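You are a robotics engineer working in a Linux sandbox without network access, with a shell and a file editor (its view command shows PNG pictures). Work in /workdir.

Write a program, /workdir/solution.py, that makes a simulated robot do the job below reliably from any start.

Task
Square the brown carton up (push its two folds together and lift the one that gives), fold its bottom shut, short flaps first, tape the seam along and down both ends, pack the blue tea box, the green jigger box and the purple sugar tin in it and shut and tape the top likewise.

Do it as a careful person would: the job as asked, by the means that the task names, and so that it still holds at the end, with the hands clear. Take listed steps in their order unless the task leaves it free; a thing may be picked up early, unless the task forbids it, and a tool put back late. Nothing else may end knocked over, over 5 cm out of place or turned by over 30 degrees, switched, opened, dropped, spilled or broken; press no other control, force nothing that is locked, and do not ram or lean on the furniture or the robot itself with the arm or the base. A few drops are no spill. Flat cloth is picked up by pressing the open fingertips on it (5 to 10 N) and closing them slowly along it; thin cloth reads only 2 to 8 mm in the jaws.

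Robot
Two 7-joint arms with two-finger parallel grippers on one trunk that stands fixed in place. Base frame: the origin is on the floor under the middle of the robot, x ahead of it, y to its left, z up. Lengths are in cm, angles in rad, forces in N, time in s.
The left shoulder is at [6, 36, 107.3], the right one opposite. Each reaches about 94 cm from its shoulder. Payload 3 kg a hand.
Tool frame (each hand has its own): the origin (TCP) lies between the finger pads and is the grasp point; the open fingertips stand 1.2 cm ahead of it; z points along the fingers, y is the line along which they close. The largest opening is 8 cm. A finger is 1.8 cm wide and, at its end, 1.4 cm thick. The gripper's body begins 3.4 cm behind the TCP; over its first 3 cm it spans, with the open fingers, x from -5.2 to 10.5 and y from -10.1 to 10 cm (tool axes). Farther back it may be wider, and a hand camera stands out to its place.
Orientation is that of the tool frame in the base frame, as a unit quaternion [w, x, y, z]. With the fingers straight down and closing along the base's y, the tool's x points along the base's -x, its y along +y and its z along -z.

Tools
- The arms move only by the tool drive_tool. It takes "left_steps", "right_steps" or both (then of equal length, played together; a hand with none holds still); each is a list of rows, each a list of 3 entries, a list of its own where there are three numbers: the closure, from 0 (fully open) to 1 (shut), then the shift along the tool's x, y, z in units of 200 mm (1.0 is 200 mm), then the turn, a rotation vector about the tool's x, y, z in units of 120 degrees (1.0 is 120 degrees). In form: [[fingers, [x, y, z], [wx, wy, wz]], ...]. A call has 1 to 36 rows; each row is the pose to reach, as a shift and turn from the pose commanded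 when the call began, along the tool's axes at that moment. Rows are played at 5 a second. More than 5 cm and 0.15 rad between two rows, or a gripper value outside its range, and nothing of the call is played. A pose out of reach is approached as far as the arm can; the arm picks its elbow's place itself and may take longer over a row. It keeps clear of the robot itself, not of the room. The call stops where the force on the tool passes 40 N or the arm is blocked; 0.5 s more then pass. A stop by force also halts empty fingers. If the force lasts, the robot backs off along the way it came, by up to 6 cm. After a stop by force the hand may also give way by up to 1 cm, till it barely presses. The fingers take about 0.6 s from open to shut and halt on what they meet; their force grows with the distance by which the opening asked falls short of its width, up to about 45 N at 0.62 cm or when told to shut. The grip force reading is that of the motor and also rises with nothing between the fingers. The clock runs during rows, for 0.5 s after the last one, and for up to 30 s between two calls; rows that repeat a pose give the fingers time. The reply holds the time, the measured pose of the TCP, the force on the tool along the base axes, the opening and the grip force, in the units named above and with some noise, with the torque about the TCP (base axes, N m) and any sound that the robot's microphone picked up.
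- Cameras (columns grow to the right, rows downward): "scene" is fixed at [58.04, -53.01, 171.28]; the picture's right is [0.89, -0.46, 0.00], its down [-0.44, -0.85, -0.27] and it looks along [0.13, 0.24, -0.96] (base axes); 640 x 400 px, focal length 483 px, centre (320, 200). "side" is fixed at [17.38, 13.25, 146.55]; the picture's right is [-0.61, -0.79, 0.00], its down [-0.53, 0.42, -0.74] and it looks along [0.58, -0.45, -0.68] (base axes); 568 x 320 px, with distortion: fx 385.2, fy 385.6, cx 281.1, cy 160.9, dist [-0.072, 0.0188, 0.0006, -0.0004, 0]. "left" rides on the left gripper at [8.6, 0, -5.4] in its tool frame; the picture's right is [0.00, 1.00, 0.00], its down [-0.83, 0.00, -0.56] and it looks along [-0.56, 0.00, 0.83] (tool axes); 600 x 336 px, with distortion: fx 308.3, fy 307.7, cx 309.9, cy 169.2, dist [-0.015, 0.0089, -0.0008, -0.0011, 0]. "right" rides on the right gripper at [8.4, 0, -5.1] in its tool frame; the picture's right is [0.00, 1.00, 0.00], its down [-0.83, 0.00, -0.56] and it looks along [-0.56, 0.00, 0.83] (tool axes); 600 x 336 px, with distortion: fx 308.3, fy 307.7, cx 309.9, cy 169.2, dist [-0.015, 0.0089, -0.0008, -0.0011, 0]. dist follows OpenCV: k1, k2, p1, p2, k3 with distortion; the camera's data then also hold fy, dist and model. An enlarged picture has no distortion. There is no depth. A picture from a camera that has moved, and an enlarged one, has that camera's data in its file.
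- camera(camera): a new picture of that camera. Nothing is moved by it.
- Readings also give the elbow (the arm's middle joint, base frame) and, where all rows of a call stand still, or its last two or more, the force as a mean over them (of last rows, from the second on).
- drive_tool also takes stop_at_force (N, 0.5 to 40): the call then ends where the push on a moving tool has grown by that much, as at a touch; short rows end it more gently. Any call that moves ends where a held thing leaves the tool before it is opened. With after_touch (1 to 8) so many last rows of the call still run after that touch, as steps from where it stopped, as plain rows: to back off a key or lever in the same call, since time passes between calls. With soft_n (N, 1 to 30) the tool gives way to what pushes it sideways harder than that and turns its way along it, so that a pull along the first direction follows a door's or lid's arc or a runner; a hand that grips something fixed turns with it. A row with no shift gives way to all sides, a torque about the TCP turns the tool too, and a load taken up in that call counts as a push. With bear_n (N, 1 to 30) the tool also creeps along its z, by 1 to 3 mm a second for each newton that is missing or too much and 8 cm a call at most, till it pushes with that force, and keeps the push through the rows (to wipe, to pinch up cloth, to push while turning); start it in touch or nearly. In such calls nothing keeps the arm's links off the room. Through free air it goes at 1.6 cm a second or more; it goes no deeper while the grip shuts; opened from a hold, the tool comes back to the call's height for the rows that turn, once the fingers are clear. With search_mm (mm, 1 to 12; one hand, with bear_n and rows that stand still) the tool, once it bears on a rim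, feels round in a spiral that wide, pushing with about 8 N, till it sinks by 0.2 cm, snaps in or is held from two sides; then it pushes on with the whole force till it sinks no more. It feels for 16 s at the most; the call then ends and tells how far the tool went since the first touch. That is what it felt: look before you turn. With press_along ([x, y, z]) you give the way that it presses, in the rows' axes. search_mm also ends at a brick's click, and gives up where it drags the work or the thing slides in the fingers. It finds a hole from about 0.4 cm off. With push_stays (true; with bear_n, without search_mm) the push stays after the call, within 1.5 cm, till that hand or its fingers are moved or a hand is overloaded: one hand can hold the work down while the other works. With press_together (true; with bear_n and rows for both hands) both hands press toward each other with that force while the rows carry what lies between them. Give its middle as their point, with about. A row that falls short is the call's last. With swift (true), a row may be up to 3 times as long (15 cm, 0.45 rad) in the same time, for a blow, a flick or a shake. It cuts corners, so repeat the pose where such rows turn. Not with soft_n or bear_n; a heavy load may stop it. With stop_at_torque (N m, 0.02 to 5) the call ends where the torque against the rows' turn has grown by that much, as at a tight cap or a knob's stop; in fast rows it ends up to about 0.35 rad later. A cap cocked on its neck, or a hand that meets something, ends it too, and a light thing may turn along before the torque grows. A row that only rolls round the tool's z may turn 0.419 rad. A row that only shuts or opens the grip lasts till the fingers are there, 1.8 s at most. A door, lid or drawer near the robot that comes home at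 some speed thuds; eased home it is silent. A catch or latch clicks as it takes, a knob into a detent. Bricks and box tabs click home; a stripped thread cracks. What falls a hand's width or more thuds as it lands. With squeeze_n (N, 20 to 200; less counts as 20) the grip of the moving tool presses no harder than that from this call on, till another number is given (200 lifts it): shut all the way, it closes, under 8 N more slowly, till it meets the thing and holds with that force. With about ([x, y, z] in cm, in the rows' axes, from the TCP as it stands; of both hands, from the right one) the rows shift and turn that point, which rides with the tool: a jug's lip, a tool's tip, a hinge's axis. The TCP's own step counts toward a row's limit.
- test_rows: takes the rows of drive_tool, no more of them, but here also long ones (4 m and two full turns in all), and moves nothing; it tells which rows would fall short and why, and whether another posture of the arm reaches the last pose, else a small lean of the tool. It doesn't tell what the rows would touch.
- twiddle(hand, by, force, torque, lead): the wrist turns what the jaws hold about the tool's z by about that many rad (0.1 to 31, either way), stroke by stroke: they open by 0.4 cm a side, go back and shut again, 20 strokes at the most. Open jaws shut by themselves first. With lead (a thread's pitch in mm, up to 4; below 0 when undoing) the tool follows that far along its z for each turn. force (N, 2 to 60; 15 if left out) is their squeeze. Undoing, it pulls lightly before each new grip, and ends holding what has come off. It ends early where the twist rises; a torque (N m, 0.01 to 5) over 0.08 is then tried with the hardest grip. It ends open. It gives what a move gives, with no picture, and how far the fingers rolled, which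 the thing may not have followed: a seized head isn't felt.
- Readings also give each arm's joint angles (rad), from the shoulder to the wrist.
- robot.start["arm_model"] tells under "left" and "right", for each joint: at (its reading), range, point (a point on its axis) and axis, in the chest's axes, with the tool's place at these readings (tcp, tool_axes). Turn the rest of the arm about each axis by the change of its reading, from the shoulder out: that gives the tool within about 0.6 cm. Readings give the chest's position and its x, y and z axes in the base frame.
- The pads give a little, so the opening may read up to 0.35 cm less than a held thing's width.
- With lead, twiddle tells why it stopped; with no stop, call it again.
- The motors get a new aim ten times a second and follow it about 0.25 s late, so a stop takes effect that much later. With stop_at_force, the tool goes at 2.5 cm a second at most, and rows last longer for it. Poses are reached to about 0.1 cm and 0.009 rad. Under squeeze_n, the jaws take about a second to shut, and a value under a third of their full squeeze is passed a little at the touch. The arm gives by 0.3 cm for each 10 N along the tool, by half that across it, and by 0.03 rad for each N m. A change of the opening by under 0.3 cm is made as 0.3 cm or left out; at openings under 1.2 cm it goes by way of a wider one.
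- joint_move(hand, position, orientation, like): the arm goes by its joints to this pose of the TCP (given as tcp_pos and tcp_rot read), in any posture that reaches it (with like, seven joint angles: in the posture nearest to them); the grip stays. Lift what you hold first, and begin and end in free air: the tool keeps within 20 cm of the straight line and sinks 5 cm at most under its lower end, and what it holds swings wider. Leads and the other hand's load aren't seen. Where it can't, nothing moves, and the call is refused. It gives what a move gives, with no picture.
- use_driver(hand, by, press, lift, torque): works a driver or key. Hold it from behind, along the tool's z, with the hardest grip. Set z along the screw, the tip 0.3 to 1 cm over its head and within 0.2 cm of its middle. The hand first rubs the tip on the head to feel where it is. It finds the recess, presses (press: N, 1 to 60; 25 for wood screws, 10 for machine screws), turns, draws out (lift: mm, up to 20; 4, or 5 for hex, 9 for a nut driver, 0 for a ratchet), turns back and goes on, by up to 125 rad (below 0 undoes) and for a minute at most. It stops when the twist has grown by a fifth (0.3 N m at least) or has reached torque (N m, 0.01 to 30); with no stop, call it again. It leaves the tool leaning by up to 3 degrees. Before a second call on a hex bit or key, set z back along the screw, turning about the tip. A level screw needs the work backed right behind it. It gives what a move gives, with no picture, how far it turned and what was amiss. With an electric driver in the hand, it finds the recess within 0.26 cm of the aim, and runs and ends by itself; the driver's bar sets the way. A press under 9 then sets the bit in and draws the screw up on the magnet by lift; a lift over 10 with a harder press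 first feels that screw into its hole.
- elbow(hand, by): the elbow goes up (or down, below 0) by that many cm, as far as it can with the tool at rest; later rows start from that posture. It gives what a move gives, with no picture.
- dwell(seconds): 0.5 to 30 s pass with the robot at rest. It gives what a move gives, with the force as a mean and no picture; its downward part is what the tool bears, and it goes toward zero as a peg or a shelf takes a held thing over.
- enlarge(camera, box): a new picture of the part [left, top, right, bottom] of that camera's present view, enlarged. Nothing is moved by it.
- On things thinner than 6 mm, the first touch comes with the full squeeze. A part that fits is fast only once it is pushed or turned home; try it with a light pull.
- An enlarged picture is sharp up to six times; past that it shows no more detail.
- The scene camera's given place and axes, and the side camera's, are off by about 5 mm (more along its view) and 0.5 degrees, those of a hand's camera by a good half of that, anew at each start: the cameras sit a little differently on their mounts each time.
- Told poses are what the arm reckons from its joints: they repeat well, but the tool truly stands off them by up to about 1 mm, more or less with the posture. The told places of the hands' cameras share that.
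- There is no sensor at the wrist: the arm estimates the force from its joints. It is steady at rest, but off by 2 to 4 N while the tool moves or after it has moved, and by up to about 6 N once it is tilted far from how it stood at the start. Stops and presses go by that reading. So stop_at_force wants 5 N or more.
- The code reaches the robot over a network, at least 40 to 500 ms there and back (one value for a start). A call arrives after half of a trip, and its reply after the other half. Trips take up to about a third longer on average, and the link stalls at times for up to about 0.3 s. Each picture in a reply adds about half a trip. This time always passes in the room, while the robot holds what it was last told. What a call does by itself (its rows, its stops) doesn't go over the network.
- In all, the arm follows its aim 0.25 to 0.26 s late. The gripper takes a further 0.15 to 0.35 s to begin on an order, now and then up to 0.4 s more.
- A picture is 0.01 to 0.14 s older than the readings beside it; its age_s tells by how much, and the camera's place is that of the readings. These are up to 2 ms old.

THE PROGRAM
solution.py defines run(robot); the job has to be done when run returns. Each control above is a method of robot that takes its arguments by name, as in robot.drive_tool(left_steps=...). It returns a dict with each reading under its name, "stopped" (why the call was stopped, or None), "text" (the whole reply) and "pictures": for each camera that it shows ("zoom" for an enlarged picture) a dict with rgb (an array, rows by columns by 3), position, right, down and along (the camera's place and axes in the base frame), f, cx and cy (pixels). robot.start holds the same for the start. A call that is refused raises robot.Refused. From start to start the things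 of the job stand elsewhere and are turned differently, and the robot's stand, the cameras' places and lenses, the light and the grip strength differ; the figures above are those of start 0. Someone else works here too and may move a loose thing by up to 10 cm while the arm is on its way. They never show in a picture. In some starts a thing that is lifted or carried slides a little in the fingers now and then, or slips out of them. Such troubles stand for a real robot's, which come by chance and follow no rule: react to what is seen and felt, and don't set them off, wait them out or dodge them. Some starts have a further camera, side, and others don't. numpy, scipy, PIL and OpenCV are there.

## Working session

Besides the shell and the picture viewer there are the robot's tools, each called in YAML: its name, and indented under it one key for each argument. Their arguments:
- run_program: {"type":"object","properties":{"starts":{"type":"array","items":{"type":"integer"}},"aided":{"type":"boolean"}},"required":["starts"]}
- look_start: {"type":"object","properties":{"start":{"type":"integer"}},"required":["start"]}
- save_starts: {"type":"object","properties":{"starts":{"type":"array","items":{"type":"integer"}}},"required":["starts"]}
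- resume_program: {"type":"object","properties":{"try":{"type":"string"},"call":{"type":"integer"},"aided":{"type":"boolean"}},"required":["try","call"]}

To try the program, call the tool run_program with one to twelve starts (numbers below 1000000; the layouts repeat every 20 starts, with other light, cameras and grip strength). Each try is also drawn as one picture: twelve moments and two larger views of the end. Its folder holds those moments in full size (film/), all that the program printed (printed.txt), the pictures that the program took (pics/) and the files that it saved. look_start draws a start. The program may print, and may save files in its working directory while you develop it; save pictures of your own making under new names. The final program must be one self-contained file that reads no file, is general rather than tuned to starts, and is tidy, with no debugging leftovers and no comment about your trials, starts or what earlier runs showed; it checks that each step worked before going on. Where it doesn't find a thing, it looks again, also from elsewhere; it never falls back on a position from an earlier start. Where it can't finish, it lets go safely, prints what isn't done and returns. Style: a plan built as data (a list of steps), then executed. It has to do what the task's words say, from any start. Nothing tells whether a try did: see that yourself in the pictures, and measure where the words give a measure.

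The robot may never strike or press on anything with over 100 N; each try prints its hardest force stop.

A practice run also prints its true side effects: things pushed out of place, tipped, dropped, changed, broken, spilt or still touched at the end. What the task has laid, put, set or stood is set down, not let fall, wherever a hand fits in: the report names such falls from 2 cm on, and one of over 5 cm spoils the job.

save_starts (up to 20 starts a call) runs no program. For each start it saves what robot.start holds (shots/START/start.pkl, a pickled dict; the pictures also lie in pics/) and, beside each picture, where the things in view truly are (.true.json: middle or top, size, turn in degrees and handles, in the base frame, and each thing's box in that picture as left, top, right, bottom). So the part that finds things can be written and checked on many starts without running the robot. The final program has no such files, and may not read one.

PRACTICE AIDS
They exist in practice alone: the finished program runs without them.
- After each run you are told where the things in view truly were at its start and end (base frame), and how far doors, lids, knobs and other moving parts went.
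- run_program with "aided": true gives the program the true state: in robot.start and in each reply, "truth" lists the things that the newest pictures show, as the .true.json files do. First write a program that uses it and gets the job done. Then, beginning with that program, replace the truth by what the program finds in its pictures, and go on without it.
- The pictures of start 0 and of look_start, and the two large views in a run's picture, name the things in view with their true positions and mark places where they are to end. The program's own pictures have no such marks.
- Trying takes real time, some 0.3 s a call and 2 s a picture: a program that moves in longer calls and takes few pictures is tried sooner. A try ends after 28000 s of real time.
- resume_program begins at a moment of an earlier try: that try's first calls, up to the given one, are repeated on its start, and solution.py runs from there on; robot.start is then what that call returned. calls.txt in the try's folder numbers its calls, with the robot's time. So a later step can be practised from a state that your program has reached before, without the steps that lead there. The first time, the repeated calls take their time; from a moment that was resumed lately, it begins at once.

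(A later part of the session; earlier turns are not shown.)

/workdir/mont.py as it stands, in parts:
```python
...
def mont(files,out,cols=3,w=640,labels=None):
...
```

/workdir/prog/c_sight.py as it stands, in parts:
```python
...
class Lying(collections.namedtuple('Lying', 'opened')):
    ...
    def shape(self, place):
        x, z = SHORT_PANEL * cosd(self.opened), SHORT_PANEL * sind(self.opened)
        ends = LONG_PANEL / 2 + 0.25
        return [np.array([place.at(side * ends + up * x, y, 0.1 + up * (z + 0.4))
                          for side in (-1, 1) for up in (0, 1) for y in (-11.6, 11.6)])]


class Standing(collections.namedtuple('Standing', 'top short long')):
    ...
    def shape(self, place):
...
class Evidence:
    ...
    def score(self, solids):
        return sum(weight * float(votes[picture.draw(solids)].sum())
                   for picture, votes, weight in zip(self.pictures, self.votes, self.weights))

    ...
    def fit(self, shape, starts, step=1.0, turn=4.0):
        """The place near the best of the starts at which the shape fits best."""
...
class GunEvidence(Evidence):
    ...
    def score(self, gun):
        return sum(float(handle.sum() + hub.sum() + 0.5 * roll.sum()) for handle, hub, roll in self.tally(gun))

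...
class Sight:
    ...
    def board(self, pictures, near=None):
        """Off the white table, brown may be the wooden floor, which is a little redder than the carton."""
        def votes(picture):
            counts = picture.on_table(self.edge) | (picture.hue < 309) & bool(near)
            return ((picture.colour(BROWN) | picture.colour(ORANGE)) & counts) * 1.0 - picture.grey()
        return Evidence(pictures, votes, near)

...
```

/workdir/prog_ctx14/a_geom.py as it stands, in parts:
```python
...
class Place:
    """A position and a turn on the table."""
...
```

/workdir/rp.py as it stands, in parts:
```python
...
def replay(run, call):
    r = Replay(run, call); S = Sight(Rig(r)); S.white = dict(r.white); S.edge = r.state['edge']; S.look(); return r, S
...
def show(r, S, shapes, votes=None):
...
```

View /workdir/v/m.png

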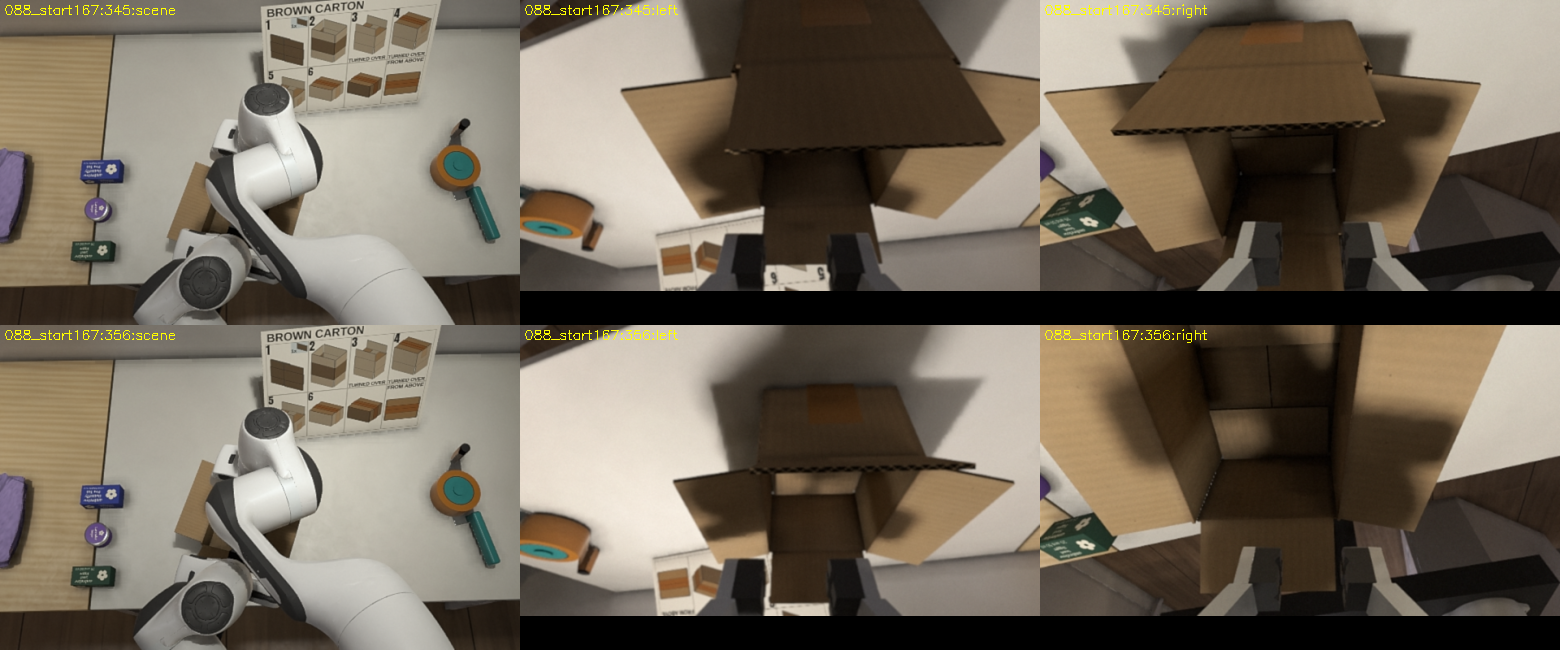

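```bash
cd /workdir && cat > ov.py <<'EOF'
"""ov.py RUN CALL form place1 place2: overlays and per-camera fits"""
from rp import *
run,call,form,*places=sys.argv[1:]; form=eval(form); places=[Place(*eval(p)) for p in places]
r,S=replay(run,int(call))
for cam,P in zip(S.white,S.pictures):
    E=S.board([P],places[0]); p=E.fit(form.shape,places); print(cam,p,'w %.2f'%E.weights[0],[int(E.score(form.shape(q))) for q in places+[p]])
E=S.board(S.pictures,places[0]); print('all',E.fit(form.shape,places))
mont(show(r,S,[form.shape(p) for p in places]),'v/m.png',2,640,['']*4)
EOF
python3 ov.py 088_start167 322 "Standing(TOP_UP,UPRIGHT,UPRIGHT)" 66.5,-9,-20 65.4,-8.34,-19.5;  python3 ov.py 088_start167 329 "Standing(TOP_UP,UPRIGHT,UPRIGHT)" 66.5,-9,-20 65.4,-8.34,-19.5; python3 ov.py 088_start167 345 "Standing(TOP_UP,UPRIGHT,(-78,-78))" 66.5,-9,-20 65.51,-8.66,-18.2
```

```text
scene (65.03, -8.64, -18.0 deg) w 0.88 [6627, 7471, 7629]
side (65.65, -6.92, -16.8 deg) w 2.34 [4412, 4934, 5327]
left (65.48, -8.10, -20.0 deg) w 0.21 [8183, 9334, 9436]
right (65.90, -9.18, -20.5 deg) w 0.21 [8674, 8441, 8995]
all (65.40, -8.34, -19.5 deg)
scene (65.19, -8.15, -17.5 deg) w 0.88 [960, 1238, 1265]
side (65.76, -7.24, -14.2 deg) w 2.34 [7823, 8401, 8714]
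left (65.53, -9.34, -15.2 deg) w 0.14 [12709, 12740, 13231]
right (65.35, -8.75, -19.5 deg) w 0.13 [12525, 12902, 13109]
all (65.58, -8.96, -16.2 deg)
scene (65.37, -9.19, -18.0 deg) w 0.88 [468, 459, 587]
side (65.18, -8.85, -19.9 deg) w 2.34 [8619, 9379, 9413]
left (66.55, -8.52, -17.2 deg) w 0.17 [13494, 13189, 13914]
right (65.60, -9.18, -17.2 deg) w 0.15 [11537, 12207, 12465]
all (65.71, -8.86, -17.2 deg)
```

View /workdir/v/m.png

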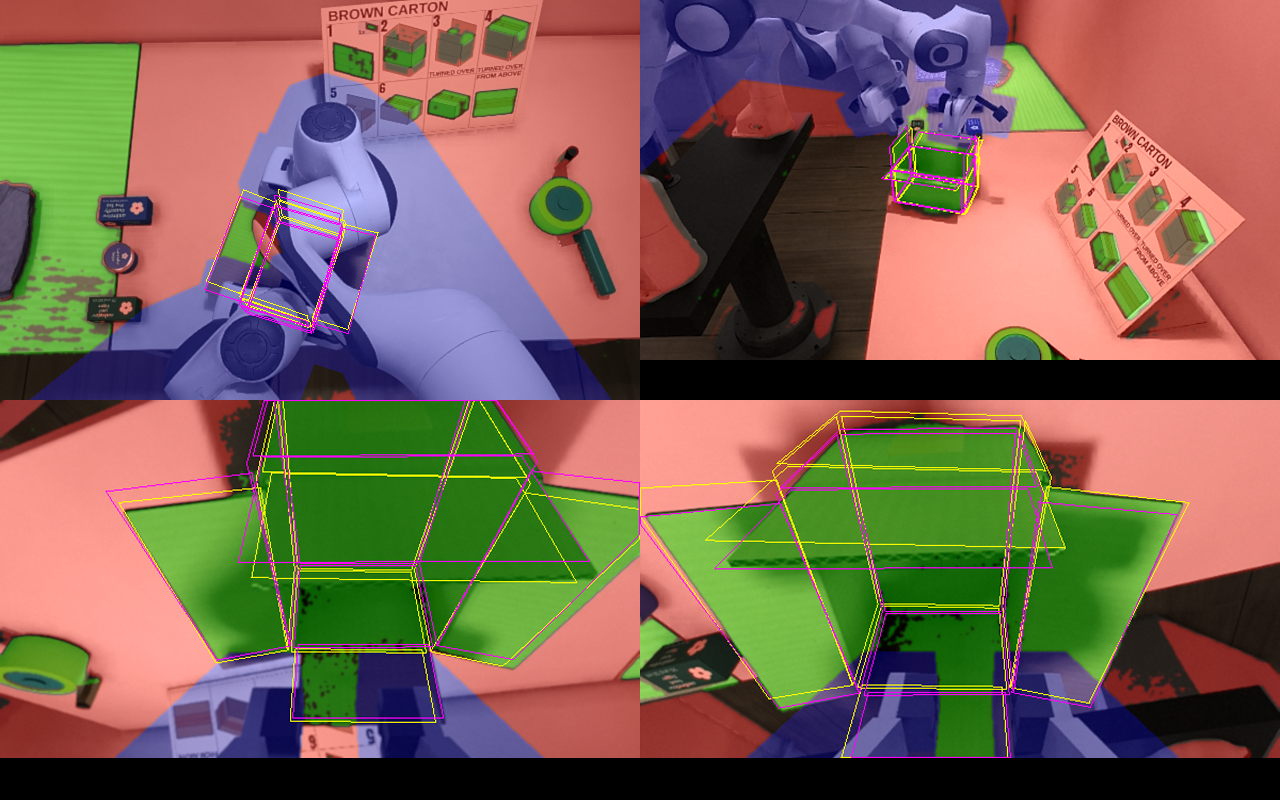

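```bash
cd /workdir && python3 - <<'EOF'
import glob,json,re,numpy as np,collections
F=collections.defaultdict(list)
for d in sorted(glob.glob('runs/07[3-9]*')+glob.glob('runs/08*')):
    try: L=[json.loads(l) for l in open(d+'/log.txt')]
    except FileNotFoundError: continue
    for a,b in zip(L,L[1:]):
        if b['where'][-1]=='come_down': F[b['where'][-2]].append(max(b[h+'_force'][2]-a[h+'_force'][2] for h in ('left','right')))
for k,v in F.items(): print(k,len(v),np.round(sorted(v)[-6:],1))
E=collections.defaultdict(list)
for d in sorted(glob.glob('runs/07[3-9]*')+glob.glob('runs/08[0-7]*')):
    try: S=open(d+'/sight.txt').read().split('\n')
    except FileNotFoundError: continue
    step=None
    for l in S:
        m=re.match(r'(\d+) ',l)
        if m: step=int(m.group(1))
        m=re.match(r'  #(\d+) (carton|flat|item \w+|gun) .*err (\S+) (\S+) (\S+) reck (\S+) (\S+) (\S+)',l)
        if m:
            e=[float(v) for v in m.groups()[2:]]
            if m.group(2)=='carton': E[step].append(e)
            if m.group(2)=='carton' and np.hypot(e[3],e[4])>2.5: print(d[5:],step,l[:110])
for k,v in sorted(E.items()):
    v=np.array(v); print(k,len(v),'err rms',np.round(np.sqrt((v[:,:3]**2).mean(0)),2),'max',np.abs(v[:,:3]).max(0),'reck rms',np.round(np.sqrt((v[:,3:]**2).mean(0)),2))
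EOF
```

```text
fold_bottom_short_flaps 53 [2.1 2.2 2.4 2.8 2.8 3.1]
fold_bottom_long_flaps 53 [2.4 2.6 2.6 2.7 2.9 3.1]
splay_flaps 62 [ 2.6  2.8  3.2  3.6  3.7 22.8]
fold_top_short_flaps 28 [1.6 1.6 1.8 2.3 2.4 2.6]
fold_top_long_flaps 28 [2.  2.2 2.3 2.8 2.9 3.6]
073_start55 9   #451 carton  (67.33, -9.00, -19.6 deg) [0.98 0.76] err +0.1 -0.1 -1 reck +4.4 +2.7 -2 bbf=90 btf=1 bw=93 fbf
073_start55 18   #693 carton  (71.78, -6.21, -20.4 deg) [0.95 0.65] err -0.5 +0.0 -0 reck -5.0 -3.5 -1 bbf=90 btf=39 bw=93 ft
079_start71 7   #325 carton  (69.07, -23.40, -20.2 deg) [0.83 0.61] err -4.2 +6.9 -67 reck -6.7 +21.2 -68 bbf=0 btf=0 bw=178
079_start71 7   #356 carton  (68.85, -23.42, -17.8 deg) [0.86 0.94] err -4.4 +6.8 -65 reck -4.2 +6.9 -67 lbf=0 0.5s
079_start71 7   #405 carton  (68.95, -23.27, -17.1 deg) [0.81 0.62] err -4.3 +7.0 -64 reck -4.4 +6.8 -65 bbf=0 btf=0 bw=178 
079_start71 7   #437 carton  (68.75, -23.41, -16.8 deg) [0.87 0.94] err -4.5 +6.8 -64 reck -4.3 +7.0 -64 lbf=0 0.6s
079_start71 7   #487 carton  (68.86, -23.24, -16.7 deg) [0.80 0.64] err -4.4 +7.0 -64 reck -4.5 +6.8 -64 bbf=0 btf=0 bw=178 
079_start71 7   #519 carton  (66.04, -26.28, -32.4 deg) [0.82 0.91] err -7.2 +4.0 -79 reck -4.4 +7.0 -64 lbf=0 1.5s
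079_start71 7   #651 carton  (68.72, -23.36, -16.3 deg) [0.86 0.94] err -4.6 +6.9 -63 reck -4.4 +7.0 -64 lbf=0 0.5s
079_start71 7   #684 carton  (68.88, -23.74, 6.6 deg) [0.90 0.94] err -4.4 +6.5 -40 reck -4.6 +6.9 -63 lbf=0 0.6s
082_start100 8   #470 carton  (66.27, 3.80, -19.4 deg) [0.94 0.95] err +0.3 -0.4 -0 reck +0.8 -13.6 -2 bbf=90 btf=0 bw=93 fbf
082_start100 8   #599 carton  (66.35, -9.10, -21.2 deg) [0.92 0.95] err +0.3 -0.3 -1 reck +0.4 +12.7 +1 bbf=90 btf=1 bw=93 fb
082_start103 8   #340 carton  (66.54, 4.16, -21.9 deg) [0.95 0.84] err +0.3 +0.1 -2 reck +0.5 -13.2 -0 bbf=90 btf=0 bw=93 fbf
082_start103 8   #463 carton  (66.29, -8.73, -20.9 deg) [0.94 0.87] err +0.0 +0.3 -1 reck +0.3 +13.1 -1 bbf=90 btf=0 bw=93 fb
082_start103 8   #515 carton  (66.36, 4.20, -21.5 deg) [0.95 0.84] err +0.2 +0.1 -2 reck +0.3 -13.0 +0 bbf=90 btf=0 bw=93 fbf
082_start103 8   #746 carton  (66.43, -8.81, -20.3 deg) [0.94 0.86] err +0.2 +0.1 -0 reck +0.3 +12.9 -1 bbf=90 btf=0 bw=93 fb
082_start105 8   #397 carton  (66.91, 4.21, -23.7 deg) [0.95 0.84] err +0.5 +0.1 -4 reck +0.8 -12.5 -1 bbf=90 btf=1 bw=93 fbf
082_start105 8   #497 carton  (66.91, -8.78, -20.6 deg) [0.93 0.97] err +0.4 +0.2 -1 reck +0.2 +13.3 -1 bbf=90 btf=1 bw=93 fb
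082_start107 8   #549 carton  (66.47, 4.05, -21.2 deg) [0.94 0.75] err +0.1 -0.1 -1 reck +0.5 -13.3 +0 bbf=90 btf=1 bw=93 fbf
082_start107 8   #684 carton  (66.41, -8.91, -19.6 deg) [0.93 0.88] err +0.1 -0.0 -1 reck +0.2 +12.9 -2 bbf=90 btf=1 bw=93 fb
082_start107 8   #733 carton  (66.33, 3.97, -20.9 deg) [0.94 0.76] err -0.1 -0.1 -1 reck +0.0 -13.0 +0 bbf=90 btf=0 bw=93 fbf
082_start115 7   #711 carton  (67.61, -4.90, -13.1 deg) [0.99 0.73] err -0.3 -0.4 +3 reck +4.1 -1.6 -2 bbf=90 bw=93 lbf=90 lt
082_start115 7   #728 carton  (71.89, -6.27, -19.4 deg) [0.96 0.81] err +0.1 -0.1 +2 reck -4.1 +1.3 +8 bbf=90 btf=0 bw=93 fbf
082_start115 7   #1251 carton  (71.57, 4.01, -20.2 deg) [0.96 0.92] err +0.1 +0.0 -0 reck +1.6 -10.2 +5 bbf=90 btf=-0 bw=93 f
087_start66 7   #469 carton  (61.44, -6.93, -23.7 deg) [0.94 0.96] err +0.3 +0.1 -1 reck +5.8 -2.4 +4 bbf=90 bw=93 fbf=90 ft
087_start66 7   #559 carton  (66.20, -8.85, -21.6 deg) [0.92 0.94] err -0.1 +0.3 -2 reck -5.0 +2.0 -3 bbf=90 btf=0 bw=93 fbf
087_start75 9   #370 carton  (67.36, -9.24, -18.0 deg) [0.92 0.77] err -0.4 -0.2 +1 reck +4.1 +2.9 +1 bbf=90 btf=1 bw=93 fbf
087_start75 18   #614 carton  (71.06, -6.12, -18.8 deg) [0.94 0.81] err -1.2 +0.1 +1 reck -4.8 -3.0 +2 bbf=90 btf=38 bw=93 fb
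2 82 err rms [0.37 0.39 0.84] max [0.7 1.1 2. ] reck rms [0.28 1.89 0.22]
3 104 err rms [0.17 0.22 0.64] max [0.6 0.7 2. ] reck rms [0.19 0.22 0.68]
4 123 err rms [0.12 0.14 0.66] max [0.3 0.4 2. ] reck rms [0.11 0.12 0.72]
5 82 err rms [0.11 0.14 0.48] max [0.3 0.5 1. ] reck rms [0.12 0.12 0.47]
6 123 err rms [0.11 0.13 0.53] max [0.3 0.5 1. ] reck rms [0.12 0.13 0.3 ]
7 289 err rms [ 0.83  1.1  10.76] max [ 7.2  7.  79. ] reck rms [ 1.    1.77 10.93]
8 81 err rms [0.3  0.17 1.29] max [0.8 0.5 4. ] reck rms [0.31 4.81 1.1 ]
9 17 err rms [0.27 0.22 1.08] max [0.5 0.6 2. ] reck rms [1.58 0.99 2.14]
10 72 err rms [0.36 0.19 1.07] max [1.3 0.5 3. ] reck rms [0.21 0.18 1.36]
11 54 err rms [0.41 0.16 0.79] max [1.1 0.5 3. ] reck rms [0.37 0.25 0.61]
12 54 err rms [0.33 0.28 2.21] max [0.8 0.5 3. ] reck rms [0.29 0.34 2.39]
13 18 err rms [0.39 0.23 2.46] max [0.6 0.4 3. ] reck rms [0.28 0.32 2.66]
14 18 err rms [0.46 0.27 2.12] max [0.9 0.7 3. ] reck rms [0.47 0.29 2.43]
15 17 err rms [0.49 0.24 1.86] max [0.9 0.6 2. ] reck rms [0.47 0.27 2.06]
16 51 err rms [0.42 0.22 2.28] max [0.9 0.5 3. ] reck rms [0.46 0.24 2.69]
17 51 err rms [0.63 0.2  1.75] max [1.1 0.4 4. ] reck rms [0.82 0.32 1.53]
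18 80 err rms [0.48 0.39 0.75] max [1.2 0.5 2. ] reck rms [0.92 0.65 0.81]
19 38 err rms [0.6  0.15 1.17] max [1.  0.5 3. ] reck rms [0.66 0.24 1.41]
```

```bash
cd /workdir && python3 tk.py 088 | cut -c1-130
```

```text
tart161 16.9 0.19/0.19 0.74/0.75 0.11/0.22 0.00/0.02 0.00/0.00 | 0.46/0.49 0.59/0.60 0.05/0.05 0.01/0.01 0.01/0.01 |
tart161 10.5 0.14/0.15 0.47/0.55 0.34/0.42 0.04/0.14 0.65/0.73 | 0.50/0.51 0.44/0.48 0.07/0.08 0.14/0.14 0.12/0.13 |
tart162 16.9 0.73/0.75 0.81/0.84 0.23/0.23 0.04/0.05 0.00/0.02 | 0.48/0.48 0.64/0.65 0.04/0.05 0.00/0.01 0.01/0.01 |
tart162 10.5 0.78/0.79 0.76/0.76 0.37/0.41 0.79/0.84 0.46/0.52 | 0.31/0.34 0.59/0.60 0.06/0.07 0.62/0.64 0.03/0.09 |
tart163 16.9 0.34/0.40 0.80/0.80 0.18/0.21 0.10/0.11 0.00/0.00 | 0.32/0.34 0.63/0.63 0.04/0.04 0.01/0.02 0.00/0.00 |
tart163 10.5 0.68/0.69 0.59/0.66 0.33/0.33 0.18/0.18 0.27/0.62 | 0.34/0.37 0.51/0.55 0.05/0.06 0.15/0.15 0.00/0.10 |
tart164 16.9 0.58/0.60 0.79/0.81 0.16/0.19 0.03/0.04 0.00/0.05 | 0.39/0.40 0.64/0.64 0.05/0.05 0.01/0.01 0.00/0.02 |
tart164 10.5 0.58/0.61 0.62/0.71 0.41/0.44 0.11/0.13 0.61/0.66 | 0.39/0.39 0.55/0.59 0.05/0.08 0.14/0.15 0.12/0.13 |
tart167 16.9 0.65/0.65 0.78/0.80 0.10/0.16 0.00/0.01 0.00/0.00 | 0.49/0.49 0.63/0.63 0.04/0.05 0.00/0.00 0.01/0.01 |
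tart168 16.9 0.54/0.56 0.80/0.81 0.09/0.20 0.00/0.00 0.00/0.00 | 0.45/0.45 0.65/0.65 0.05/0.05 0.01/0.01 0.00/0.00 |
tart168 10.5 0.53/0.55 0.71/0.79 0.33/0.35 0.15/0.17 0.48/0.54 | 0.41/0.43 0.60/0.64 0.05/0.05 0.18/0.18 0.07/0.08 |
tart169 16.9 0.25/0.25 0.78/0.80 0.08/0.23 0.00/0.01 0.00/0.00 | 0.32/0.39 0.64/0.65 0.05/0.05 0.00/0.01 0.01/0.01 |
tart169 10.5 0.25/0.26 0.64/0.72 0.30/0.35 0.13/0.16 0.47/0.50 | 0.34/0.39 0.55/0.60 0.05/0.06 0.16/0.17 0.08/0.09 |
tart170 16.9 0.75/0.75 0.69/0.72 0.27/0.30 0.00/0.00 0.00/0.00 | 0.57/0.57 0.58/0.58 0.05/0.05 0.00/0.00 0.00/0.00 |
tart170 10.5 0.47/0.75 0.49/0.56 0.41/0.44 0.07/0.11 0.16/0.67 | 0.48/0.57 0.51/0.57 0.07/0.09 0.09/0.09 0.00/0.11 |
tart172 16.9 0.08/0.08 0.73/0.74 0.24/0.26 0.00/0.00 0.00/0.00 | 0.13/0.19 0.58/0.61 0.05/0.05 0.00/0.00 0.00/0.01 |
tart172 10.5 0.10/0.12 0.55/0.64 0.41/0.41 0.06/0.10 0.18/0.72 | 0.17/0.22 0.49/0.54 0.07/0.08 0.11/0.11 0.00/0.09 |
tart173 16.9 0.75/0.76 0.85/0.86 0.00/0.20 0.06/0.07 0.00/0.04 | 0.37/0.44 0.67/0.68 0.05/0.05 0.01/0.01 0.01/0.02 |
tart173 10.5 0.75/0.76 0.70/0.74 0.42/0.44 0.87/0.89 0.59/0.64 | 0.32/0.38 0.54/0.57 0.05/0.07 0.63/0.63 0.10/0.11 |
tart174 16.9 0.20/0.26 0.81/0.83 0.12/0.19 0.00/0.00 0.00/0.00 | 0.26/0.34 0.65/0.66 0.05/0.05 0.00/0.00 0.01/0.01 |
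tart174 10.5 0.30/0.35 0.69/0.79 0.33/0.38 0.09/0.10 0.50/0.50 | 0.42/0.44 0.62/0.65 0.07/0.07 0.18/0.18 0.08/0.09 |
tart176 16.9 0.27/0.28 0.84/0.85 0.14/0.18 0.05/0.06 0.00/0.00 | 0.28/0.28 0.68/0.68 0.05/0.05 0.01/0.01 0.01/0.01 |
tart176 10.5 0.25/0.26 0.80/0.80 0.33/0.36 0.84/0.84 0.59/0.65 | 0.22/0.23 0.60/0.60 0.05/0.06 0.58/0.59 0.10/0.11 |
```

```bash
cd /workdir && ls && wc -l prog/*.py && cat build
```

```text
build
cf.py
dd.py
dry.py
ds.pkl
ds.py
dt.py
ends.py
ex
exp.py
gam.py
gl.py
hd.py
hd2.py
ik1.py
lay.py
legs.py
lg.py
lg2.py
log.py
mc.py
mk
mont.py
ov.py
pic.py
pics
prog
prog_ctx10
prog_ctx11
prog_ctx12
prog_ctx13
prog_ctx14
prog_ctx5
prog_ctx8
prog_ctx9
rp.py
runs
shots
sl.py
solution.py
src
st.py
st1.py
start0
sub.py
t1.py
t2.py
tc.py
ti.py
tk.py
tk2.py
tools.py
tp.py
tq.py
tr.py
tt.py
v
wb.py
   132 prog/a_geom.py
   248 prog/b_rig.py
    37 prog/c_aided.py
   479 prog/c_sight.py
  1032 prog/d_job.py
    24 prog/e_run.py
   132 prog/z_dev.py
  2084 total
#!/usr/bin/env python3
"""build [final] [last=N] [from=RUN:STEP] [inspect] [noretry]"""
import sys, json, glob, re
a = sys.argv[1:]; opt = dict(x.split('=') for x in a if '=' in x)
R = lambda n: open('/workdir/prog/%s.py' % n).read()
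s = R('a_geom') + R('b_rig') + R('c_sight') + R('d_job') + R('e_run')
if 'final' in a:
    s = re.sub(r'\n *DEBUG\.append.*', '', s).replace('\n\nDEBUG = []\n', '')
else:
    state, first = None, 0
    if 'from' in opt:
        run, first = opt['from'].split(':'); first = int(first)
        d = glob.glob('/workdir/runs/%s*' % run)[0]
        state = [j for j in map(json.loads, open(d + '/states.txt')) if j['step'] == first][0]
        if 'call' in opt: state.update(call=int(opt['call']), aim=None, home=[j for j in map(json.loads, open(d + '/states.txt'))][-1]['home'] or eval(opt.get('home', 'None')))
        print('resume', d, 'call', state['call'])
    s += '\nINSPECT, RETRY, DROPS = %r, %r, %d' % ('inspect' in a, 'noretry' not in a, int(opt.get('drops', 0)))
    s += '\nSTATE = %r\nFIRST, LAST = %d, %d\n' % (state, first, int(opt.get('last', 99))) + R('z_dev')
open('/workdir/solution.py', 'w').write(s)
```

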